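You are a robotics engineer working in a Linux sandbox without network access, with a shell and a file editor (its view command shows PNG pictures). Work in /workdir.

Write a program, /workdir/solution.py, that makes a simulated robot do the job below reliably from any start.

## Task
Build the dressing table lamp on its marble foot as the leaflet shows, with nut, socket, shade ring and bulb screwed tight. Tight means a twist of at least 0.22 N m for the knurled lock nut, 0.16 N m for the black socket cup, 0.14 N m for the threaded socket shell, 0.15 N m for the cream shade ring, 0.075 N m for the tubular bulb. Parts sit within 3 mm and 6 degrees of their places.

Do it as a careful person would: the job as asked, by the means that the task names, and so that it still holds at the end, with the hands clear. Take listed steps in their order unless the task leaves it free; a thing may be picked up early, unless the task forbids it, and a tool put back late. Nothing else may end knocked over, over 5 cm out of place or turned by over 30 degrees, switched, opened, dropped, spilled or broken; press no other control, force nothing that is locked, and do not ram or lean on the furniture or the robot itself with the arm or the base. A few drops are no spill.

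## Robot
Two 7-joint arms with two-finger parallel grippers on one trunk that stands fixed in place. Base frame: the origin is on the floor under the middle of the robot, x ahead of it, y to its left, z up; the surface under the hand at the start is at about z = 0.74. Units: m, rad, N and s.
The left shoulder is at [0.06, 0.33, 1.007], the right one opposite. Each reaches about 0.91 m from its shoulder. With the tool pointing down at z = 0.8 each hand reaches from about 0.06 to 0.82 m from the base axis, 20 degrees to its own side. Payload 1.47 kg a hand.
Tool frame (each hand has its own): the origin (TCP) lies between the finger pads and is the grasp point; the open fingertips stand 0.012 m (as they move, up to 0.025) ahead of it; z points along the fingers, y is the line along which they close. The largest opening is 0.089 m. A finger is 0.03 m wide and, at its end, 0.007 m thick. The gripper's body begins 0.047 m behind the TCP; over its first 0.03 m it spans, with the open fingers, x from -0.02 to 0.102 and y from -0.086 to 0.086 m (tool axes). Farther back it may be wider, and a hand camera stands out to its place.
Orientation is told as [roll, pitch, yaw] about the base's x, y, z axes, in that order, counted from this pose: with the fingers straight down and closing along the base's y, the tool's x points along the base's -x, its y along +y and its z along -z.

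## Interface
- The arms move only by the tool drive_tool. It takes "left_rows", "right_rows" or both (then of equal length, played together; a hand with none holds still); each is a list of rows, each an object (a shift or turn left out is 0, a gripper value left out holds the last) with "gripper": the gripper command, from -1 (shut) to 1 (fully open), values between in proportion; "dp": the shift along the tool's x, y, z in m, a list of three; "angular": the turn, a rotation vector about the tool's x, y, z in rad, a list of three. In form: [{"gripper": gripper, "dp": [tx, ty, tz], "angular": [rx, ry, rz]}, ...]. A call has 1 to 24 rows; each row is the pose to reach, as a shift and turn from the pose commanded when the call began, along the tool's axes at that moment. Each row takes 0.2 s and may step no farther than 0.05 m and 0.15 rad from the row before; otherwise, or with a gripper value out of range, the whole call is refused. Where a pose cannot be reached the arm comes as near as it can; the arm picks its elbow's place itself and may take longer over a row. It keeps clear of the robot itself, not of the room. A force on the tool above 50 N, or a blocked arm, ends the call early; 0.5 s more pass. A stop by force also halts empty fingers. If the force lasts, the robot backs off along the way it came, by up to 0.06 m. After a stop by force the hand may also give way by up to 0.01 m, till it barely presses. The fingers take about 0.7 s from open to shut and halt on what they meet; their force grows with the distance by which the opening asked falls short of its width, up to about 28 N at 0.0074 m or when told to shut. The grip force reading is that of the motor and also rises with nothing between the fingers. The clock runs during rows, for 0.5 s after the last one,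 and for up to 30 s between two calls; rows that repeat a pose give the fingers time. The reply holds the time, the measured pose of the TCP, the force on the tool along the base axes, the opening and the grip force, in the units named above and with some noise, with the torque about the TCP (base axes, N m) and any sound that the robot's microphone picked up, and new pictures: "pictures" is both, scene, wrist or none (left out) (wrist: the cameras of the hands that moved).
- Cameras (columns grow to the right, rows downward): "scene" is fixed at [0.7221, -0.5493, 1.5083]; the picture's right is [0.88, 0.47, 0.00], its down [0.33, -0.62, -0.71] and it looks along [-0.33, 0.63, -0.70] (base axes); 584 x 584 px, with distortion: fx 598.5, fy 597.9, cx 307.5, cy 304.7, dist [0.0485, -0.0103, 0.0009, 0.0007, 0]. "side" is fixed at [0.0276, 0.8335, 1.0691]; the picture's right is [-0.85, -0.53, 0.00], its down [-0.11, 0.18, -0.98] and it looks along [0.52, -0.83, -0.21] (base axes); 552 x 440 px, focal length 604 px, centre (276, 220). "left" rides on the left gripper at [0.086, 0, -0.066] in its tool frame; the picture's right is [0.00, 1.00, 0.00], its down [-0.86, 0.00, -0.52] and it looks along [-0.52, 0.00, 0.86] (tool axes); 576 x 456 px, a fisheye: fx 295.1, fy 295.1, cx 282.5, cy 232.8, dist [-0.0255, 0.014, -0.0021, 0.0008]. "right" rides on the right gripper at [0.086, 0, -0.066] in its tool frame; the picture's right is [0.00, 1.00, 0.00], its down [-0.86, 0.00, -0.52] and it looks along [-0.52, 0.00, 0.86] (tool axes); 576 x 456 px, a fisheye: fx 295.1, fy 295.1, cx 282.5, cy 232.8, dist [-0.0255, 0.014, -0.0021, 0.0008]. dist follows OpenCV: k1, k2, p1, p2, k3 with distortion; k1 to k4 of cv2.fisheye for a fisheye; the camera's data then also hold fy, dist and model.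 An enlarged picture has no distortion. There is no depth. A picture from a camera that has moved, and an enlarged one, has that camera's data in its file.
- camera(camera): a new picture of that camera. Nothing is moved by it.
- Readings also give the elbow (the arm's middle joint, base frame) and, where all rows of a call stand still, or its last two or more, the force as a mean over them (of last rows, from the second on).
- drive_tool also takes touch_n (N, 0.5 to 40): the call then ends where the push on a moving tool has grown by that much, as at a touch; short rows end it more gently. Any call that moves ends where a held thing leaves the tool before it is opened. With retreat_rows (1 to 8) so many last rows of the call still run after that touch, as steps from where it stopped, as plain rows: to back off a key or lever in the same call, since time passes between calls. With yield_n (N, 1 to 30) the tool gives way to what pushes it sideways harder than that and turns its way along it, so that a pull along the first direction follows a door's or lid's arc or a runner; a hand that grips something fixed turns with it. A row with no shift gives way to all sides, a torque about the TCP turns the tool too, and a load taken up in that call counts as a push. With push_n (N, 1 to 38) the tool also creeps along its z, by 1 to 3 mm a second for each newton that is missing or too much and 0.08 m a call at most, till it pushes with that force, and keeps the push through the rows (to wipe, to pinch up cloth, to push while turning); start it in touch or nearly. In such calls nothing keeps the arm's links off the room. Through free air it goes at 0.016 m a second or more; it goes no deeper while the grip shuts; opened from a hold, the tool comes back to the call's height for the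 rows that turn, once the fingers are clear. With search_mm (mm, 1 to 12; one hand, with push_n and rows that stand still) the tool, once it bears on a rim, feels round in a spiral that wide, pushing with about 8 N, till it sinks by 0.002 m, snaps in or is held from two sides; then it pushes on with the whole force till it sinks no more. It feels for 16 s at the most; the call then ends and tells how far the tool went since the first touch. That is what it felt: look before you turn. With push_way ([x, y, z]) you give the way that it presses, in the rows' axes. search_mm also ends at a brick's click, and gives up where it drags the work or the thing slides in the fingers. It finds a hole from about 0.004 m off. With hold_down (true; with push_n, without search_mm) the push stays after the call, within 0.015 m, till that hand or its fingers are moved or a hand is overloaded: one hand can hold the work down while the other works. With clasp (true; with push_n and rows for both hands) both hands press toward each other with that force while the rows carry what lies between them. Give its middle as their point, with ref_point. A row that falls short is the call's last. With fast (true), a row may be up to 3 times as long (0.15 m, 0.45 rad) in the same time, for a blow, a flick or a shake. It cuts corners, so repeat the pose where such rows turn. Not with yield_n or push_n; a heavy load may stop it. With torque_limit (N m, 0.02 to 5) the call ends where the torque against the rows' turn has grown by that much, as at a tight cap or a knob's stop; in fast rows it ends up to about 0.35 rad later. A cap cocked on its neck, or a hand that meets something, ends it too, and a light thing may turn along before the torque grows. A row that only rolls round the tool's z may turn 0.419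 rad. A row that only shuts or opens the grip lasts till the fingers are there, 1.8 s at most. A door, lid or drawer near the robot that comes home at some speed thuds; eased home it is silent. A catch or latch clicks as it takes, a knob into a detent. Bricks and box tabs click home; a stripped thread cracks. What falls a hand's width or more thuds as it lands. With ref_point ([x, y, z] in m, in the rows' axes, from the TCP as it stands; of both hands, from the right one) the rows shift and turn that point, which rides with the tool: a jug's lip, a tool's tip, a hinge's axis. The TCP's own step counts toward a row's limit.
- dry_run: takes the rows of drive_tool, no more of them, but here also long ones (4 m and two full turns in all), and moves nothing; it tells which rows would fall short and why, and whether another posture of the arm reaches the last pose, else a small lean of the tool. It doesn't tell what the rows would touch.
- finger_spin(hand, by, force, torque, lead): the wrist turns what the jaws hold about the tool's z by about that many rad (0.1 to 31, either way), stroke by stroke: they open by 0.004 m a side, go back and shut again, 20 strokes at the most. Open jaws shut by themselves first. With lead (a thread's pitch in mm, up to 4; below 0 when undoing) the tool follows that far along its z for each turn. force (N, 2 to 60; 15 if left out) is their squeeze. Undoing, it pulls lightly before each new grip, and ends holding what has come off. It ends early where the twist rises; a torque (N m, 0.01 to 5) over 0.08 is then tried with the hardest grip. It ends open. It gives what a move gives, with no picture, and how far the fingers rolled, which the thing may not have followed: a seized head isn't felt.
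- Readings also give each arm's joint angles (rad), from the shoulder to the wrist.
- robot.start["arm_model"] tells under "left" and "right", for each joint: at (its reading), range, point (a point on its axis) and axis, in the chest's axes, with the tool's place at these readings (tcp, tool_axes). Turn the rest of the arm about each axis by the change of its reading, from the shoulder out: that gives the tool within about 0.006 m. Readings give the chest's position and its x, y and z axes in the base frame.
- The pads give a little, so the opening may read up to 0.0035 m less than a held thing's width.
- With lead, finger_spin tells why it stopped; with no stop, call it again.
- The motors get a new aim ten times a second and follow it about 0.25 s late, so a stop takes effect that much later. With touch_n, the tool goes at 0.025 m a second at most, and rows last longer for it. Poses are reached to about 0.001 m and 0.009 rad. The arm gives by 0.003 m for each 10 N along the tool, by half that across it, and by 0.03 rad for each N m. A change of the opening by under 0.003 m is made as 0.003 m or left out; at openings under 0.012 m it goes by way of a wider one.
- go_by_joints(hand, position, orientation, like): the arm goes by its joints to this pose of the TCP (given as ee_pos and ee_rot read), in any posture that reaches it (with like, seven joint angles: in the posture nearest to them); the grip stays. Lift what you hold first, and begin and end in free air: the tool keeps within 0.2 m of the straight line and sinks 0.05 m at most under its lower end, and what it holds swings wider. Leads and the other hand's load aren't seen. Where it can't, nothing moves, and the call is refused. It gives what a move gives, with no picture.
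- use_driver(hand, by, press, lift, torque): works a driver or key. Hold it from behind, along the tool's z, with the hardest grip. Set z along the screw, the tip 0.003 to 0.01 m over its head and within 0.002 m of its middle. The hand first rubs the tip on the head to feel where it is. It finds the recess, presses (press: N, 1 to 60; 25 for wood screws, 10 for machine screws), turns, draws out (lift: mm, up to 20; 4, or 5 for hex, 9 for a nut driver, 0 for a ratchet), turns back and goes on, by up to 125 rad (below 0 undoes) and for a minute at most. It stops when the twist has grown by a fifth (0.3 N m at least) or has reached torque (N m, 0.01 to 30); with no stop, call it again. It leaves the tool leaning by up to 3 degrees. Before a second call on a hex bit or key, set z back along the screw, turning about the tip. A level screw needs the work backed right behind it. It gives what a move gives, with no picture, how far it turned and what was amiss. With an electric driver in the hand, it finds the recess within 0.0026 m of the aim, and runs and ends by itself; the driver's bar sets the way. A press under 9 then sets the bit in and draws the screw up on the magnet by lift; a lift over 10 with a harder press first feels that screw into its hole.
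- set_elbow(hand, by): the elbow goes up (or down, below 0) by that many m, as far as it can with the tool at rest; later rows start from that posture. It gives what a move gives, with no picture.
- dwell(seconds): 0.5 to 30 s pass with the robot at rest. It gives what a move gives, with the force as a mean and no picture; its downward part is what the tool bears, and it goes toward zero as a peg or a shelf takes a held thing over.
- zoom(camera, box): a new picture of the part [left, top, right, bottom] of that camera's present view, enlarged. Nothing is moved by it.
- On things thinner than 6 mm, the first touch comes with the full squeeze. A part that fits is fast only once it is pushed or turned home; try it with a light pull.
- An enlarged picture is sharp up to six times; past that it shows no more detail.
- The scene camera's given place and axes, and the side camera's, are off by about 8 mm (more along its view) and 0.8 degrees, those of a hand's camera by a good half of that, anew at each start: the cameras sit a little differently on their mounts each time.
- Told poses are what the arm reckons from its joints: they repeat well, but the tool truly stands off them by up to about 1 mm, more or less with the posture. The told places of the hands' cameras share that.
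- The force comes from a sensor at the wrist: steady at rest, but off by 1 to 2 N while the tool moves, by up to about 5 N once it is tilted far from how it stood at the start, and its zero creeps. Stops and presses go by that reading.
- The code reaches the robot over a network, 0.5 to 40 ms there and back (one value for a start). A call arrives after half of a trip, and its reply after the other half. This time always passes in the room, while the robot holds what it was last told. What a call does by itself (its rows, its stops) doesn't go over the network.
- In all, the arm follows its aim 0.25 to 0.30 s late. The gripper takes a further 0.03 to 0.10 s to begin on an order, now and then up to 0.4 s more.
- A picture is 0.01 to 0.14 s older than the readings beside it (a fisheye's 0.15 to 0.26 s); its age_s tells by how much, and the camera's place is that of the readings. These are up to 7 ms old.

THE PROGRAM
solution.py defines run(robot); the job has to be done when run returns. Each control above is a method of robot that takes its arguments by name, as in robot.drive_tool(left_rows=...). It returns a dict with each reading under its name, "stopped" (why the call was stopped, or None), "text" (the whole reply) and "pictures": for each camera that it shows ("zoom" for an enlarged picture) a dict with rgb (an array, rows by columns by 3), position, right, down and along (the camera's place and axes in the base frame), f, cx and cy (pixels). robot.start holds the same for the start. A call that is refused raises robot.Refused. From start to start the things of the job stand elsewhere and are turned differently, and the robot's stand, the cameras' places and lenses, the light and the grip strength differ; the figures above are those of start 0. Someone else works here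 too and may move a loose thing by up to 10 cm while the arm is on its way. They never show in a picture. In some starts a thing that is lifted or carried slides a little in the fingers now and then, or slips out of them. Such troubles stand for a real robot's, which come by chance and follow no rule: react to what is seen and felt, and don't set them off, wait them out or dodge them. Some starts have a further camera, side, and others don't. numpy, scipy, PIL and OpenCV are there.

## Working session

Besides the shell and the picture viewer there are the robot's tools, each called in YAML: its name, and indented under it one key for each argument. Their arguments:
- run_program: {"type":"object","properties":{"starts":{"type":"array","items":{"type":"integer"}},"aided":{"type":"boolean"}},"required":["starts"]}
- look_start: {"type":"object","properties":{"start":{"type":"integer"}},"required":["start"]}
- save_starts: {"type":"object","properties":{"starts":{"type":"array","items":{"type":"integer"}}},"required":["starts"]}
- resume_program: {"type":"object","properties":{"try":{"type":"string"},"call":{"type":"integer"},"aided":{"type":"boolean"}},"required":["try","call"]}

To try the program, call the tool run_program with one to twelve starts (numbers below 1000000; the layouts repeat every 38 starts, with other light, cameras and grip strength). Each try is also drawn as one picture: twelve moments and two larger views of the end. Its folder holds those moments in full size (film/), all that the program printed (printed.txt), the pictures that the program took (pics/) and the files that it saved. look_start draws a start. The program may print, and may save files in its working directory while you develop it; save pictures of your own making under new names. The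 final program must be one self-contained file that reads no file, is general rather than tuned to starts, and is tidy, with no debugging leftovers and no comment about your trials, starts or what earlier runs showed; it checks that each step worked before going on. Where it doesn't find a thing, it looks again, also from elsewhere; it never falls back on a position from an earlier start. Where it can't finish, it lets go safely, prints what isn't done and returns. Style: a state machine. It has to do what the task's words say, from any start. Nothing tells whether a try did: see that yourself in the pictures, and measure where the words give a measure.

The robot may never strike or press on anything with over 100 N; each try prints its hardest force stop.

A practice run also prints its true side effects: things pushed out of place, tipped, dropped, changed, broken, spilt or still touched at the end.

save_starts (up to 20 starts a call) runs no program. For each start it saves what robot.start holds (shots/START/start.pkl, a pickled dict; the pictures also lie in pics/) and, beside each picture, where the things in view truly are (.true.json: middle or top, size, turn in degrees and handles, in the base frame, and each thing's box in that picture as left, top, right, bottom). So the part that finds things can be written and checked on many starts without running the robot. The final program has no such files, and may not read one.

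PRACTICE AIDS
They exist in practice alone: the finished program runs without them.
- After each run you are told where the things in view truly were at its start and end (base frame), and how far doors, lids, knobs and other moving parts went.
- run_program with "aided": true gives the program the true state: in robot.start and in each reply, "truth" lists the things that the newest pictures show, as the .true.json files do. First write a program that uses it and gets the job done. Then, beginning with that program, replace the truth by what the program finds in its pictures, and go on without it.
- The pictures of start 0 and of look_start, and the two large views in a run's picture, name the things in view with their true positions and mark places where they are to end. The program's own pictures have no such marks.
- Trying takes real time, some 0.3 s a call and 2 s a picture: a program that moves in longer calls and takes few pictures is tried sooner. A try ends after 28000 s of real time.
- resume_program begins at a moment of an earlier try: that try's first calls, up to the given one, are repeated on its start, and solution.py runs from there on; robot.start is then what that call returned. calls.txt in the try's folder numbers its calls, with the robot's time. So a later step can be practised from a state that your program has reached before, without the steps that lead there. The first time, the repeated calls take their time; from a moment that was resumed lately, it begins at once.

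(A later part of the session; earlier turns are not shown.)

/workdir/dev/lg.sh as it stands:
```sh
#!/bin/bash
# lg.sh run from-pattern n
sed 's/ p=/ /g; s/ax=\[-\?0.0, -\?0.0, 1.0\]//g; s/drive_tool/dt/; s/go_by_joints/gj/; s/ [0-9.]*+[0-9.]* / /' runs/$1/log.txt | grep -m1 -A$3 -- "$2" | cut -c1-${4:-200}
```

```bash
cd /workdir && grep -n '^# [!=]' runs/015_start0/log.txt | tail -22 | head -3; sed 's/ p=/ /g; s/ax=\[-\?0.0, -\?0.0, 1.0\]//g; s/drive_tool/dt/; s/go_by_joints/gj/; s/ [0-9.]*+[0-9.]* / /' runs/015_start0/log.txt | tail -78 | cut -c1-250; dev/lg.sh 015_start29 '= PUT_ON' 9
```

```text
257:# ===== CHOOSE brass spacer troubles 0
258:# ===== APPROACH brass spacer troubles 0
268:# ===== PICK brass spacer troubles 0
194 t308.9 gj r  [0.2995,-0.5201,1.1001] [0.0,0.003,-3.138] [-0.3,0.0,-0.2] 0.0413 [-0.67,-0.576,0.0,2.183,0.002,1.532,-0.675]  
195 t310.1 dt r  [0.2998,-0.5201,1.1002] [0.002,0.002,3.136] [-0.6,-0.3,-0.5] 0.0413 [-0.67,-0.576,0.0,2.182,0.0,1.534,-0.665]  
196 t312.1 gj l  [0.2782,0.2403,1.0864] [0.153,-0.178,-2.955] [-0.2,0.5,-0.3] 0.0595 [0.243,-0.749,-0.047,2.32,0.18,1.672,0.419]  
197 t313.2 dt l  [0.2784,0.2404,1.0864] [0.155,-0.18,-2.955] [0.0,0.7,-0.2] 0.0406 [0.241,-0.749,-0.047,2.32,0.18,1.672,0.417]  
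198 t315.6 dt l  [0.2798,0.2406,0.8124] [0.159,-0.175,-2.96] [-0.2,0.5,-0.1] 0.0406 [0.274,-0.454,-0.044,2.962,0.29,0.749,0.206]  
199 t zoom l   
# examine spacer [285.4, 238.5, 752.5] ax=[-0.595, 0.0, 0.804] m=0.88 -> spacer [292.0, 240.9, 757.2] ax=[-0.606, -0.001, 0.795] m=0.65 ERR [5.0, 1.9, 6.2] tilt 37/35 yaw -28.0
# ===== CHOOSE brass spacer troubles 1
# ===== APPROACH brass spacer troubles 1
# grasp left [0.2851 0.2408 0.7784] [3.1432 0.1484 0.    ] firm 5.3 open 41 down [0.5608 0.348  0.7795] [3.1774 0.5    0.    ]
200 t318.4 dt l  [0.28,0.2403,0.837] [0.159,-0.175,-2.96] [-0.1,0.6,-0.2] 0.0406 [0.255,-0.545,-0.035,2.936,0.26,0.864,0.241]  
201 t319.3 gj l  [0.2851,0.241,0.8389] [0.0,-0.15,-3.138] [-0.2,0.6,-0.2] 0.0406 [0.335,-0.48,0.003,2.871,0.066,0.894,0.297]  
202 t320.4 dt l  [0.2851,0.2409,0.8132] [0.002,-0.148,3.138] [-0.2,0.8,-0.1] 0.0406 [0.339,-0.396,0.003,2.902,0.073,0.777,0.283]  
203 t zoom l   
# examine spacer [292.0, 240.9, 757.2] ax=[-0.606, -0.001, 0.795] m=0.65 -> spacer [292.8, 239.6, 757.5] ax=[-0.606, 0.003, 0.796] m=0.64 ERR [5.8, 0.6, 6.5] tilt 37/35 yaw -28.0
# ===== PICK brass spacer troubles 1
204 t322.1 dt l  [0.286,0.2393,0.8135] [0.002,-0.149,-3.136] [-0.3,0.8,-0.1] 0.0406 [0.34,-0.393,0.007,2.897,0.077,0.777,0.291]  
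205 t324.4 dt l {'touch_n': 6} [0.2861,0.2398,0.7793] [0.002,-0.15,3.138] [-0.2,0.7,0.0] 0.0406 [0.347,-0.251,0.003,2.922,0.093,0.614,0.269]  
206 t325.6 dt l  [0.2858,0.2398,0.7784] [0.002,-0.15,3.138] [-0.3,0.7,-0.1] 0.0406 [0.347,-0.248,0.003,2.922,0.093,0.609,0.267]  
207 t326.5 dt l  [0.2858,0.2398,0.7784] [0.002,-0.15,3.138] [-0.5,0.6,0.1] 0.0243 [0.347,-0.248,0.003,2.923,0.093,0.609,0.267]  
208 t327.6 dt l  [0.2855,0.24,0.8137] [0.002,-0.146,3.138] [-0.2,0.7,-0.2] 0.0 [0.337,-0.396,0.009,2.899,0.077,0.778,0.283] stopped in row 5 (left hand): the held thing left the tool 
# !!!!! TROUBLE pick stopped in row 5 (left hand): the held thing left the tool; the commanded pose is now the measured one
# ===== RECOVER brass spacer troubles 2
209 t328.8 dt l  [0.2857,0.24,0.8138] [0.002,-0.148,3.138] [-0.2,0.7,-0.2] 0.0406 [0.337,-0.396,0.009,2.899,0.077,0.778,0.283]  
210 t329.9 dt l  [0.2857,0.24,0.8138] [0.002,-0.148,3.138] [-0.2,0.6,-0.3] 0.0406 [0.337,-0.396,0.009,2.899,0.077,0.778,0.283]  
# ===== CHOOSE brass spacer troubles 2
# ===== SURVEY brass spacer troubles 2
211 t332.4 dt l  [0.2853,0.24,1.0884] [0.002,-0.146,3.138] [-0.3,0.6,-0.2] 0.0406 [0.311,-0.674,0.012,2.253,0.054,1.702,0.319]  
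212 t334.4 gj l  [0.3001,0.5209,1.1] [0.004,0.0,3.14] [-0.1,0.4,-0.1] 0.0406 [-0.677,-0.571,0.002,2.178,0.003,1.536,-0.677]  
213 t335.5 dt l  [0.3001,0.5192,1.0998] [-0.005,-0.004,3.14] [-0.2,0.8,0.0] 0.0406 [-0.675,-0.576,0.009,2.182,-0.002,1.536,-0.668]  
214 t338.6 gj r  [0.3829,-0.0737,1.1195] [0.0,0.003,0.002] [-0.1,-0.3,-0.4] 0.0413 [0.651,-0.208,0.016,1.824,0.005,1.527,-2.477]  
215 t339.7 dt r  [0.383,-0.074,1.1195] [0.002,0.003,0.0] [0.0,-0.1,-0.2] 0.089 [0.651,-0.208,0.016,1.824,0.005,1.527,-2.477]  
216 t340.8 dt r  [0.3835,-0.075,1.1184] [0.002,0.003,0.0] [-0.1,-0.1,-0.2] 0.089 [0.651,-0.209,0.014,1.827,0.005,1.524,-2.478]  
217 t camera r   
218 t zoom r   
219 t zoom r   
220 t zoom r   
221 t zoom r   
222 t zoom r   
223 t zoom r   
224 t zoom r   
# found spacer [283.0, 236.1, 750.9] ax=[-0.598, 0.005, 0.801] m=0.79 ERR [-4.0, -1.9, -0.1] tilt 37/36 yaw -31.0
# missing []
# ===== CHOOSE brass spacer troubles 2
# ===== APPROACH brass spacer troubles 2
# grasp left [0.2789 0.2361 0.7724] [3.133  0.2888 0.    ] firm 5.3 open 41 down [0.5579 0.3479 0.781 ] [3.1774 0.38   0.    ]
225 t347.8 gj r  [0.2998,-0.5199,1.0998] [-0.002,-0.004,3.138] [0.0,-0.2,-0.3] 0.089 [-0.672,-0.571,0.002,2.178,0.0,1.539,-0.667]  
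226 t349.0 dt r  [0.3003,-0.5197,1.0998] [0.002,0.002,-3.136] [-0.1,-0.1,0.0] 0.089 [-0.67,-0.576,0.0,2.183,0.0,1.532,-0.674]  
227 t350.9 gj l  [0.2788,0.2352,1.0833] [-0.003,-0.288,3.135] [0.0,0.5,-0.2] 0.0406 [0.344,-0.574,-0.019,2.199,0.079,1.791,0.328]  
228 t353.2 dt l  [0.279,0.2361,0.8086] [0.0,-0.288,3.135] [0.0,0.5,-0.1] 0.0406 [0.333,-0.271,0.0,2.805,0.119,0.885,0.239]  
229 t zoom l   
# examine spacer [283.0, 236.1, 750.9] ax=[-0.598, 0.005, 0.801] m=0.79 -> spacer [296.0, 236.5, 760.4] ax=[-0.655, 0.009, 0.756] m=0.61 ERR [9.0, -1.5, 9.4] tilt 41/36 yaw -31.0
# ===== CHOOSE brass spacer troubles 2
# ===== APPROACH brass spacer troubles 2
# grasp left [0.2916 0.2366 0.7793] [3.1281 0.0863 0.    ] firm 7.2 open 41 down [0.5587 0.348  0.7786] [3.1774 0.25   0.    ]
230 t355.7 dt l  [0.2787,0.2358,0.834] [0.0,-0.288,3.135] [-0.1,0.6,-0.3] 0.0406 [0.33,-0.351,0.002,2.78,0.108,0.988,0.251]  
231 t356.7 gj l  [0.2919,0.2363,0.8419] [0.002,-0.082,3.126] [-0.5,0.7,0.2] 0.0406 [0.354,-0.517,0.01,2.896,0.047,0.841,0.314]  
232 t357.8 dt l  [0.2912,0.2371,0.816] [-0.002,-0.094,3.133] [-0.3,0.6,0.0] 0.0406 [0.353,-0.424,0.01,2.92,0.052,0.735,0.312]  
233 t zoom l   
# examine spacer [296.0, 236.5, 760.4] ax=[-0.655, 0.009, 0.756] m=0.61 -> spacer [293.7, 239.3, 758.4] ax=[-0.615, -0.0, 0.788] m=0.63 ERR [6.7, 1.3, 7.4] tilt 38/36 yaw -31.0
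# ===== PICK brass spacer troubles 2
234 t359.5 dt l  [0.2902,0.2392,0.8145] [-0.009,-0.136,3.135] [-0.2,0.6,-0.1] 0.0406 [0.349,-0.386,0.002,2.89,0.056,0.768,0.3]  
235 t362.1 dt l {'touch_n': 6} [0.2901,0.2392,0.7777] [-0.007,-0.136,3.135] [-0.3,0.6,-0.1] 0.0406 [0.354,-0.237,0.0,2.916,0.07,0.593,0.286]  
236 t363.2 dt l  [0.2901,0.2392,0.7778] [-0.007,-0.136,3.135] [-0.4,0.6,-0.1] 0.0406 [0.354,-0.239,0.0,2.918,0.07,0.593,0.286]  
237 t364.3 dt l  [0.2905,0.2385,0.7768] [-0.007,-0.136,3.135] [-0.4,0.5,-0.1] 0.0406 [0.356,-0.232,0.002,2.915,0.072,0.588,0.288]  
238 t365.5 dt l  [0.2901,0.2394,0.7778] [-0.007,-0.136,3.135] [-0.4,0.6,-0.3] 0.0406 [0.354,-0.239,0.0,2.918,0.07,0.593,0.286]  
239 t366.4 dt l  [0.2907,0.2395,0.779] [-0.003,-0.141,3.126] [-1.8,0.3,3.8] 0.023 [0.354,-0.239,-0.005,2.911,0.073,0.607,0.271]  
240 t367.9 dt l  [0.2899,0.2401,0.8132] [-0.005,-0.138,3.137] [-0.2,0.5,-0.8] 0.0224 [0.344,-0.384,0.002,2.894,0.061,0.764,0.293]  
# ===== SET_DOWN brass spacer troubles 2
241 t369.9 gj l  [0.559,0.3483,0.8141] [0.0,-0.248,-3.105] [-0.3,0.7,-0.6] 0.0224 [-0.035,0.471,-0.002,1.834,0.0,1.084,0.0]  
242 t371.1 dt l  [0.5588,0.3479,0.8145] [-0.002,-0.246,-3.105] [-0.4,0.6,-0.4] 0.0224 [-0.033,0.469,-0.003,1.834,0.0,1.084,0.0]  
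243 t zoom l   
# load spacer [5.8, 0.0, 20.0] ax=[-0.717, 0.0, -0.697] m=0.00 -> spacer [0.7, 0.2, 29.2] ax=[-0.747, 0.063, -0.662] m=0.88 ERR [0.4, -0.5, 0.0] tilt 35/35 yaw -31.0
244 t372.5 dt l  [0.5582,0.3477,0.8001] [0.003,-0.255,-3.107] [-0.3,0.6,-0.3] 0.0224 [-0.035,0.499,-0.002,1.836,0.003,1.061,-0.003]  
245 t375.9 dt l {'touch_n': 4} [0.559,0.3483,0.7861] [0.003,-0.255,-3.107] [-0.5,0.6,-0.2] 0.0 [-0.037,0.527,-0.002,1.838,0.003,1.031,-0.005] stopped in row 15 (left hand): the held thing left the tool 
# !!!!! TROUBLE set_down stopped in row 15 (left hand): the held thing left the tool; the commanded pose is now the measured one
# ===== RECOVER brass spacer troubles 3
# END
# ===== PUT_ON brass plinth troubles 0
89 t110.3 dt l  [0.396,0.0632,0.9358] [0.002,-0.55,2.465] [-0.2,0.9,-1.4] 0.0408 [0.648,0.353,0.03,1.663,-0.009,1.674,0.002]  
90 t111.5 dt l  [0.3964,0.0623,0.9361] [0.002,-0.55,2.473] [-0.1,1.0,-1.3] 0.0408 [0.648,0.356,0.028,1.658,-0.003,1.677,0.009]  
91 t116.9 dt l {'touch_n': 8} [0.3965,0.0624,0.9004] [0.002,-0.55,2.473] [-0.2,0.8,-1.1] 0.0408 [0.644,0.389,0.031,1.716,-0.005,1.587,0.01]  
92 t122.2 dt l {'touch_n': 8} [0.3965,0.0624,0.8649] [0.009,-0.541,2.47] [-1.3,2.3,-1.4] 0.0408 [0.639,0.426,0.033,1.768,-0.005,1.491,0.005]  
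93 t127.6 dt l {'touch_n': 8} [0.3962,0.0618,0.8295] [0.002,-0.551,2.473] [-0.4,0.6,-1.2] 0.0408 [0.641,0.485,0.035,1.789,-0.01,1.421,0.014]  
94 t132.0 dt l {'touch_n': 8} [0.3966,0.0618,0.8054] [0.002,-0.555,2.473] [0.1,0.2,0.1] 0.0408 [0.639,0.529,0.037,1.798,-0.014,1.37,0.016] stopped in row 19 (left hand): TOUCH 
95 t133.0 dt l  [0.3967,0.0618,0.8059] [0.007,-0.545,2.47] [0.1,0.1,0.8] 0.0581 [0.635,0.52,0.038,1.808,-0.01,1.358,0.01]  
# ===== CHECK brass plinth troubles 0
96 t135.9 dt l  [0.3964,0.0618,0.9482] [0.007,-0.546,2.469] [-0.3,0.7,-0.5] 0.0581 [0.625,0.346,0.052,1.637,-0.005,1.705,0.01]  
```

```bash
cd /workdir; ls; ls src dev; wc -l src/*
```

```text
data
dev
pics
runs
shots
solution.py
src
start0
dev:
S.py
__pycache__
build.py
cam.py
collect1.py
collect2.py
collect3.py
devlog.py
fake.py
lg.sh
m1.png
mont.py
mot.py
rec.py
stats.py
t1.py
t10.py
t11.py
t12.py
t13.py
t14.py
t2.py
t3.py
t4.py
t5.py
t6.py
t7.py
t8.py
t9.py
trace.py

src:
a_base.py
b_parts.py
c_sight.py
c_tell.py
d_arm.py
e_bench.py
f_plans.py
g_job.py
  151 src/a_base.py
  348 src/b_parts.py
   95 src/c_sight.py
  145 src/c_tell.py
  268 src/d_arm.py
  142 src/e_bench.py
  240 src/f_plans.py
  370 src/g_job.py
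 1759 total
```

```bash
cd /workdir; cat src/a_base.py src/b_parts.py
```

```text
"""Builds the dressing table lamp with two arms and their hand cameras."""
from dataclasses import dataclass, field, replace
from enum import Enum, auto
from functools import cached_property, lru_cache
from itertools import islice, product

import cv2
import numpy as np
from scipy import ndimage
from scipy.spatial.transform import Rotation

UP = np.array([0.0, 0.0, 1.0])
TOOL_DOWN = np.diag([-1.0, 1.0, -1.0])
FULL_GAP = 0.089
TABLE_Z = 0.74
MAT_Z = TABLE_Z + 0.009


class Trouble(Exception):
    """A step did not work out and may be tried again."""


class GiveUp(Exception):
    """The job cannot be finished."""


# ---------------------------------------------------------------- geometry

def unit(v):
    v = np.asarray(v, float)
    return v / np.maximum(np.linalg.norm(v, axis=-1, keepdims=True), 1e-12)


def turn(rotvec):
    return cv2.Rodrigues(np.asarray(rotvec, float))[0]


def turn_between(a, b):
    """Rotation vector that takes the frame a to the frame b, in a's axes."""
    return Rotation.from_matrix(a.T @ b).as_rotvec()


def wrap(angle, period=2 * np.pi):
    return (angle + period / 2) % period - period / 2


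def heading(yaw):
    return np.array([np.cos(yaw), np.sin(yaw), 0.0])


def frame_about(axis, towards=(1.0, 0.0, 0.0)):
    """A frame with z along axis and x as near to towards as it can be."""
    x = np.asarray(towards, float) - np.dot(towards, axis) * axis
    if np.linalg.norm(x) < 1e-6:
        x = np.cross(axis, (0.3, 0.9, 0.1))
    x = unit(x)
    return np.stack([x, np.cross(axis, x), axis], axis=1)


def tool_frame(yaw, lean=0.0, roll=0.0):
    """Tool axes: a positive lean lowers the camera's side, a roll tilts the closing line."""
    return turn(UP * yaw) @ turn((0, -lean, 0)) @ turn((roll, 0, 0)) @ TOOL_DOWN


def attitude_of(R):
    """The yaw, lean and roll of tool axes."""
    return np.array([np.arctan2(-R[1, 0], -R[0, 0]), -np.arcsin(np.clip(R[2, 0], -1, 1)),
                     np.arctan2(R[2, 1], -R[2, 2])])


def tip_reach(gap):
    """How far the fingertips stand ahead of the TCP: they swing on a linkage."""
    return np.sqrt(0.055 ** 2 - (gap / 2 - 0.009) ** 2) - 0.0295


@dataclass
class Pose:
    """A tool pose. The yaw is not wrapped, so it also tells how the wrist is wound."""
    p: np.ndarray
    yaw: float
    lean: float = 0.0
    roll: float = 0.0

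    @property
    def attitude(self):
        return np.array([self.yaw, self.lean, self.roll])

    @property
    def R(self):
        return tool_frame(*self.attitude)

    def shifted(self, by):
        return replace(self, p=self.p + by)

    def at_height(self, z):
        return self.shifted(UP * (z - self.p[2]))

    def backed(self, by):
        return self.shifted(-by * self.R[:, 2])

    def towards(self, other, s):
        return Pose(self.p + s * (other.p - self.p),
                    *self.attitude + s * (other.attitude - self.attitude))


class View:
    """A picture with its camera; error is the mount's shift and turn in the camera's axes."""

    def __init__(self, picture, error, hand=None, cast=0.0):
        self.rgb = picture.get("rgb")
        self.cast = cast
        self.blockers = [hand] if hand else []
        self.told_p = np.asarray(picture["position"], float)
        axes = np.stack([picture["right"], picture["down"], picture["along"]], axis=1)
        self.told_R = Rotation.from_matrix(axes).as_matrix()
        self.f = np.array([picture["f"], picture.get("fy", picture["f"])], float)
        self.c = np.array([picture["cx"], picture["cy"]], float)
        self.fisheye = picture["dist"] if picture.get("model") == "fisheye" else None
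        self.correct(error)

    def correct(self, error):
        self.p = self.told_p + self.told_R @ error[:3]
        self.R = self.told_R @ turn(error[3:])

    @cached_property
    def tones(self):
        """Smoothed logarithmic colours, so that edges count alike in light and shade."""
        return cv2.GaussianBlur(np.log(self.rgb.astype(np.float32) + 25), (0, 0), 0.9)

    def project(self, points):
        d = (np.asarray(points) - self.p) @ self.R
        if self.fisheye is None:
            return d[..., :2] / np.maximum(d[..., 2:], 1e-6) * self.f + self.c
        r = np.linalg.norm(d[..., :2], axis=-1, keepdims=True) + 1e-12
        a = np.arctan2(r, d[..., 2:])
        bent = a * np.polyval(np.r_[self.fisheye[::-1], 1.0], a * a)
        return d[..., :2] / r * bent * self.f + self.c

    def contains(self, pixels, margin=0):
        size = np.array(self.rgb.shape[1::-1]) - 1
        inside = np.all((pixels >= margin) & (pixels <= size - margin), axis=-1)
        if self.fisheye is not None:
            inside &= np.linalg.norm(pixels - self.c, axis=-1) < self.f[0]
        return inside

    def shows(self, points, others=()):
        """Which points are in the picture, and behind neither the hand nor the other things."""
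        shown = self.contains(self.project(points), 3)
        for blocker in [*self.blockers, *others]:
            shown[shown] = ~blocker.blocks(points[shown], self.p)
        return shown


# ---------------------------------------------------------------- shapes of the things

class Shape:
    """A turned shape: an outline of (radius, height) in mm, anticlockwise, and maybe a square.

    The grip is (width, low, high) in mm: the band that the fingers may close on.
    The square is (half width, low, high) in mm: a peg, or a socket's mouth if low == high.
    The shape's own frame has its origin on the axis at half its height.
    """

    CELL = 0.0004

    def __init__(self, name, colour, outline, grip=(0, 0, 0), square=None, symmetric=False):
        self.name, self.colour, self.symmetric = name, colour, symmetric
        self.outline = np.array(outline, float) / 1000
        self.radius, self.height = self.outline.max(axis=0)
        self.outline[:, 1] -= self.height / 2
        self.square = square and np.array(square) / 1000 - [0, self.height / 2, self.height / 2]
        self.width, self.band = grip[0] / 1000, np.array(grip[1:]) / 1000 - self.height / 2
        self.size = np.hypot(self.radius, self.height / 2)
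        run = np.roll(self.outline, -1, axis=0) - self.outline
        self.normals = unit(run[:, ::-1] * [1, -1])
        self.sharp = np.sum(self.normals * np.roll(self.normals, 1, axis=0), axis=1) < 0.82
        self.solid = self._raster()
        around = np.linspace(0, 2 * np.pi, 36, endpoint=False)
        rings = [self._at(r, z, around) for r, z in self.outline]
        self.pieces = [np.vstack(pair) for pair in zip(rings, rings[1:] + rings[:1])]
        rings += [self._at(*(start + share * way), around) for start, way in zip(self.outline, run)
                  if way[1] > 0.02 for share in np.linspace(0, 1, int(way[1] / 0.008))[1:-1]]
        if self.square is not None:
            half, low, high = self.square
            corners = np.pi / 4 + np.arange(4) * np.pi / 2
            self.corners = [self._at(half * np.sqrt(2), z, corners) for z in (low, high)]
            self.pieces.append(np.vstack(self.corners))
            rings += self.corners
        self.points = np.vstack(rings)

    @staticmethod
    def _at(r, z, angle):
        return np.stack(np.broadcast_arrays(r * np.cos(angle), r * np.sin(angle), z), axis=-1)

    def _raster(self):
        solid = np.zeros((int(self.height / self.CELL) + 5, int(self.radius / self.CELL) + 5),
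                         np.uint8)
        cells = (self.outline + [0, self.height / 2]) / self.CELL + [0, 2]
        cv2.fillPoly(solid, [np.round(cells * 8).astype(np.int32)], 1, shift=3)
        return cv2.erode(solid, np.ones((3, 3), np.uint8)) > 0

    def blocks(self, points, eye):
        """Which points it hides from the eye."""
        way = unit(eye - points)
        hidden = np.linalg.norm(np.cross(points, way), axis=1) < self.size
        points, way = points[hidden], way[hidden]
        start = np.maximum(-np.sum(points * way, axis=1, keepdims=True) - self.size, 0.0008)
        steps = start + np.arange(0, 2 * self.size, 0.0007)
        walk = points[:, None] + steps[..., None] * way[:, None]
        rows = np.round((walk[..., 2] + self.height / 2) / self.CELL + 2).astype(int)
        columns = np.round(np.hypot(walk[..., 0], walk[..., 1]) / self.CELL).astype(int)
        hidden[hidden] = self.solid[np.clip(rows, 0, len(self.solid) - 1),
                                    np.minimum(columns, self.solid.shape[1] - 1)].any(axis=1)
        return hidden

    def edges(self, eye, spacing):
        """Points on the edges seen from eye: places, directions, and which lie on an outline."""
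        places, directions, outer = [], [], []

        def line(a, b, is_outer):
            n = int(np.linalg.norm(b - a) / spacing + 0.5)
            places.append(a + (np.arange(n)[:, None] + 0.5) / max(n, 1) * (b - a))
            directions.append(np.tile(unit(b - a), (n, 1)))
            outer.append(np.full(n, is_outer))

        far, side = np.hypot(eye[0], eye[1]) + 1e-9, np.arctan2(eye[1], eye[0])
        for i, (r, z) in enumerate(self.outline):
            (nr, nz), end = self.normals[i], self.outline[(i + 1) % len(self.outline)]
            grazing = (nr * r - nz * (eye[2] - z)) / (nr * far) if abs(nr) > 1e-6 else 2.0
            if abs(grazing) < 1 and nr > 0:
                for angle in side + np.arccos(grazing) * np.array([1, -1]):
                    line(self._at(r, z, angle), self._at(*end, angle), True)
            angle = side + np.linspace(0, 2 * np.pi, int(2 * np.pi * r / spacing), endpoint=False)
            facing = [n[0] * (far * np.cos(angle - side) - r) + n[1] * (eye[2] - z) > 0
                      for n in self.normals[[i - 1, i]]]
            rim = facing[0] != facing[1]
            keep = rim | (facing[0] & self.sharp[i])
            places.append(self._at(r, z, angle[keep]))
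            directions.append(self._at(1, 0, angle[keep] + np.pi / 2))
            outer.append(rim[keep])
        if self.square is not None:
            low, high = self.corners
            is_peg = self.square[1] < self.square[2]
            flanks = [(low[i - 1] + low[i])[:2] @ (eye - low[i])[:2] > 0 for i in range(4)]
            end_seen = eye[2] < self.square[1] or not is_peg
            for i in range(4):
                if flanks[i] or end_seen:
                    line(low[i - 1], low[i], flanks[i] != end_seen or not is_peg)
                if flanks[i] or flanks[(i + 1) % 4]:
                    line(low[i], high[i], flanks[i] != flanks[(i + 1) % 4])
        places, directions, outer = map(np.concatenate, (places, directions, outer))
        seen = ~self.blocks(places, eye)
        return places[seen], directions[seen], outer[seen]


def bored(wall, bore):
    """An outline made of an outer wall, from bottom to top, and a countersunk bore."""
    top = wall[-1][1]
    return [(bore + 0.9, 0), *wall, (bore + 0.9, top), (bore, top - 0.9), (bore, 0.9)]


def tube(bore, radius, height):
    return [(bore, 0), (radius, 0), (radius, height), (bore, height)]


def barrel(radius, height):
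    rise = np.arcsin(height / 2 / radius) * np.linspace(-1, 1, 9)
    return [(radius * np.cos(a), height / 2 + radius * np.sin(a)) for a in rise]


def bevelled(radius, height, bevel):
    return [(radius - bevel, 0), (radius, bevel), (radius, height - bevel), (radius - bevel, height)]


FOOT = Shape("marble foot", "white", [(0, 0), (70, 0), (70, 23), (67, 26), (5, 26), (5, 151.5),
                                      (3.7, 153), (0, 153)])
ROD_END = Shape("rod's end", "steel", [(0, 0), (5, 0), (5, 12.5), (3.7, 14), (0, 14)])
PLINTH = Shape("brass plinth", "brass", bored([(21, 0), (21, 8), (12, 12)], 5.4), (42, 0, 8))
BALL = Shape("teal ball", "teal", bored(barrel(26, 36), 5.4), (51, 16, 20), symmetric=True)
SPACER = Shape("brass spacer", "brass", bored(bevelled(12.5, 10, 0.9), 5.4), (25, 1, 9),
               symmetric=True)
DRUM = Shape("walnut drum", "walnut", bored(bevelled(22, 18, 2), 5.4), (44, 2, 16), symmetric=True)
BEAD = Shape("pink bead", "pink", bored(barrel(18, 22), 5.4), (35.5, 9, 13), symmetric=True)
NUT = Shape("lock nut", "steel", tube(5.5, 13.3, 10), (28, 0, 10), symmetric=True)
CUP = Shape("socket cup", "black", [(5.9, 0), (12, 0), (12, 8), (16, 8), (16, 18), (12, 18),
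                                    (12, 24), (0, 24), (0, 10), (5.2, 10)],
            (32, 8, 18), square=(6.4, 24, 24))
CORE = Shape("porcelain core", "white", [(0, 13), (10.5, 13), (10.5, 39.7), (6.3, 40), (6.3, 25),
                                         (0, 25)], (21, 15, 39), square=(6, 0, 13))
SHELL = Shape("socket shell", "black", [(12.7, 0), (16, 0), (16, 10), (13.2, 10), (13.1, 36),
                                        (8.2, 36), (8.2, 33), (11.3, 33), (11.3, 6), (12.7, 6)],
              (26.4, 12, 36))
DISH = Shape("gallery dish", "brass", [(14.3, 0), (28, 0), (28, 10), (25.5, 10), (25.5, 3),
                                       (14.3, 3)], (56, 0, 10))
RING = Shape("shade ring", "white", tube(14, 19.6, 19), (39.5, 0, 19), symmetric=True)
BULB = Shape("bulb", "white", [(0, 0), (4.7, 0), (5.7, 2), (5.7, 21), (11, 30), (11, 58),
                               (10, 62.2), (7.5, 65.5), (4, 67.5), (0, 68)], (22, 33, 58))
CHIMNEY = Shape("glass chimney", "amber", tube(22, 24, 85), (48, 48, 76), symmetric=True)
CROWN = Shape("brass crown", "brass", [(0, 0), (19.5, 0), (21, 1.5), (21, 7), (25, 7), (25, 9.5),
                                       (7, 14), (7, 25), (4, 28), (0, 28)], (14, 14, 25))
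WIDE_STAND = Shape("wide stand", "beech", tube(9, 16.1, 11), symmetric=True)
SLIM_STAND = Shape("slim stand", "beech", tube(6.5, 13, 15), symmetric=True)


@dataclass(frozen=True)
class Thread:
    lead: float
    length: float
    torque: float


@dataclass(frozen=True, eq=False)
class Step:
    """A step of the leaflet, in m.

    The part goes onto the shape that centres it, till its underside is at seat above the mat.
    The fingertips stay at least tips above its underside.
    """
    shape: Shape
    onto: Shape
    seat: float
    tips: float
    thread: Thread = None

    @property
    def rest(self):
        """The height of the part's middle once it is put on, before any screwing."""
        return MAT_Z + self.seat + self.shape.height / 2 + (self.thread.length if self.thread else 0)


LEAFLET = [Step(PLINTH, ROD_END, 0.026, 0.001),
           Step(BALL, ROD_END, 0.038, 0.006),
           Step(SPACER, ROD_END, 0.074, 0.001),
           Step(DRUM, ROD_END, 0.084, 0.004),
           Step(SPACER, ROD_END, 0.102, 0.001),
           Step(BEAD, ROD_END, 0.112, 0.003),
           Step(NUT, ROD_END, 0.134, 0.001, Thread(0.001, 0.006, 0.27)),
           Step(CUP, ROD_END, 0.145, 0.008, Thread(0.001, 0.003, 0.2)),
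           Step(CORE, CUP, 0.156, 0.015),
           Step(SHELL, CORE, 0.164, 0.012, Thread(0.0015, 0.0045, 0.175)),
           Step(DISH, SHELL, 0.174, 0.001),
           Step(RING, SHELL, 0.177, 0.01, Thread(0.002, 0.006, 0.185)),
           Step(BULB, RING, 0.181, 0.034, Thread(0.0025, 0.005, 0.095)),
           Step(CHIMNEY, DISH, 0.177, 0.05),
           Step(CROWN, CHIMNEY, 0.255, 0.0145)]
STANDS = [WIDE_STAND, SLIM_STAND]


@dataclass(eq=False)
class Thing:
    """A shape at a place: p is its middle, R its axes, match how well the pictures bear it out."""
    shape: Shape
    p: np.ndarray
    R: np.ndarray = field(default_factory=lambda: np.eye(3))
    match: float = 0.0

    @property
    def axis(self):
        """Its upward axis; either end may count as the top of a symmetric thing."""
        return self.R[:, 2] * (-1 if self.shape.symmetric and self.R[2, 2] < 0 else 1)

    @property
    def tilt(self):
        return np.arccos(np.clip(self.axis[2], -1, 1))

    @property
    def is_flat(self):
        """Whether it stands level on one of its ends."""
        return abs(self.R[2, 2]) > 0.997

    @property
    def points(self):
        return self.p + self.shape.points @ self.R.T

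    @property
    def pieces(self):
        """Sets of points whose convex hulls make it up."""
        return [self.p + piece @ self.R.T for piece in self.shape.pieces]

    def carried(self, tool):
        """Where it is in the room, if it is given in the frame of a tool at that pose."""
        return Thing(self.shape, tool.p + tool.R @ self.p, tool.R @ self.R, self.match)

    def seen_from(self, tool):
        return Thing(self.shape, (self.p - tool.p) @ tool.R, tool.R.T @ self.R, self.match)

    def moved(self, shift=0.0, rotvec=(0, 0, 0)):
        return Thing(self.shape, self.p + shift, turn(rotvec) @ self.R, self.match)

    def aligned(self, axis):
        """Turned by the least angle till its own z runs along the axis."""
        return Thing(self.shape, self.p, frame_about(axis, self.R[:, 0]), self.match)

    def edges(self, view, spacing):
        places, directions, outer = self.shape.edges((view.p - self.p) @ self.R, spacing)
        return self.p + places @ self.R.T, directions @ self.R.T, outer

    def blocks(self, points, eye):
        return self.shape.blocks((points - self.p) @ self.R, (eye - self.p) @ self.R)

    def cover(self, view):
        """The pixels that it covers, holes included."""
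        mask = np.zeros(view.rgb.shape[:2], np.uint8)
        for piece in self.pieces:
            pixels = np.clip(view.project(piece), -4000, 4000)
            cv2.fillConvexPoly(mask, cv2.convexHull(np.round(pixels).astype(np.int32)), 1)
        return mask > 0


# ---------------------------------------------------------------- fitting shapes to edges

class EdgeTrace:
    """What a picture shows across each edge of a thing, within reach (m) to either side."""

    def __init__(self, thing, view, reach, others=()):
        places, directions, outer = thing.edges(view, max(0.0012, thing.shape.size / 22))
        pixels = view.project(places)
        keep = view.shows(places, others)
        self.share_seen = keep.mean()
        self.places, pixels = places[keep], pixels[keep]
        along = view.project(self.places + 1e-4 * directions[keep]) - pixels
        self.scale = view.f[0] / np.linalg.norm(thing.p - view.p)
        self.weight = (np.where(outer[keep], 1.0, 0.5)
                       * np.minimum(np.linalg.norm(along, axis=1) / (0.5e-4 * self.scale), 1.0))
        along = unit(along)
        normal = along[:, ::-1] * [1, -1]
        self.slope = np.stack([np.sum((view.project(self.places + 1e-4 * e) - pixels) * normal, 1)
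                               for e in np.eye(3)], axis=1) / (1e-4 * self.scale)
        grain = max(0.7, 0.00012 * self.scale)
        steps = grain * np.arange(-int(reach * self.scale / grain) - 3,
                                  int(reach * self.scale / grain) + 4)
        self.offsets = steps[2:-2] / self.scale
        self.strength = np.zeros((len(pixels), len(self.offsets)))
        self.peaks = np.zeros_like(self.strength) + self.offsets
        if len(pixels):
            self._read(view, pixels[:, None] + steps[:, None] * normal[:, None],
                       2 * grain * along[:, None])

    def _read(self, view, grid, along):
        left, middle, right = (
            cv2.remap(view.tones, (grid + k * along).astype(np.float32), None, cv2.INTER_LINEAR,
                      borderMode=cv2.BORDER_REPLICATE) for k in (-1, 0, 1))
        tones = (left + middle + right) / 3
        step = np.linalg.norm(tones[:, 2:] - tones[:, :-2], axis=2)
        skew = np.linalg.norm(right - left, axis=2)[:, 2:-2] / 2
        before, at, after = step[:, :-2], step[:, 1:-1], step[:, 2:]
        crest = (at >= before) & (at > after)
        self.strength = crest * at ** 2 / (at ** 2 + 0.05 ** 2 + 2 * skew ** 2)
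        bend = np.minimum(before - 2 * at + after, -1e-6)
        self.peaks += crest * (before - after) / (2 * bend) * (self.offsets[1] - self.offsets[0])

    def pull(self, moved, width):
        """For each edge point, where the picture's edge lies, and how much that counts."""
        near = self.strength ** 2 * np.exp(-0.5 * ((self.peaks - moved[:, None]) / width) ** 2)
        total = near.sum(axis=1) + 1e-9
        return (near * self.peaks).sum(axis=1) / total, self.weight * total / (total + 0.3)

    def match(self, width=0.0005):
        if not len(self.weight):
            return 0.0
        near = self.strength * np.exp(-0.5 * (self.peaks / width) ** 2)
        return float(np.average(near.max(axis=1), weights=self.weight + 1e-9)
                     * min(1.0, self.share_seen / 0.4))


def fit(thing, views, reach=0.004, slack=(0.02,) * 3 + (0.5,) * 3, axes=np.eye(3), others=(),
        mount_error=None):
    """Moves the thing till its edges lie on those in the views.

    slack tells how far it may well shift along and turn about the given axes.
    With mount_error, that array is fitted too, and the views are corrected by it.
    """
    spread = np.r_[slack, [] if mount_error is None else [0.01] * 3 + [0.02] * 3]
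    stiffness, gone = (0.0008 / spread) ** 2, np.zeros(len(spread))
    widths = [w for w in (0.004, 0.002, 0.001) if w < reach] + [0.0005, 0.0003]
    for width in widths:
        traces = [EdgeTrace(thing, view, 3 * width, others) for view in views]
        slopes = []
        for trace, view in zip(traces, views):
            columns = [trace.slope @ axes, np.cross(trace.places - thing.p, trace.slope) @ axes]
            if mount_error is not None:
                columns += [-trace.slope @ view.R,
                            -np.cross(trace.places - view.p, trace.slope) @ view.R]
            slopes.append(np.hstack(columns))
        jac, x = np.vstack(slopes), np.zeros(len(spread))
        for _ in range(8):
            pulls = [trace.pull(slope @ x, width) for trace, slope in zip(traces, slopes)]
            goal, weight = (np.concatenate(column) for column in zip(*pulls))
            hold = stiffness * (width / 0.0005)
            x = np.linalg.solve(jac.T @ (weight[:, None] * jac) + np.diag(hold),
                                jac.T @ (weight * goal) - hold * gone)
        gone += x
        thing = thing.moved(axes @ x[:3], axes @ x[3:6])
        if mount_error is not None:
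            mount_error += x[6:]
            for view in views:
                view.correct(mount_error)
    thing.match = np.mean([EdgeTrace(thing, view, 0.0015, others).match() for view in views])
    return thing
```

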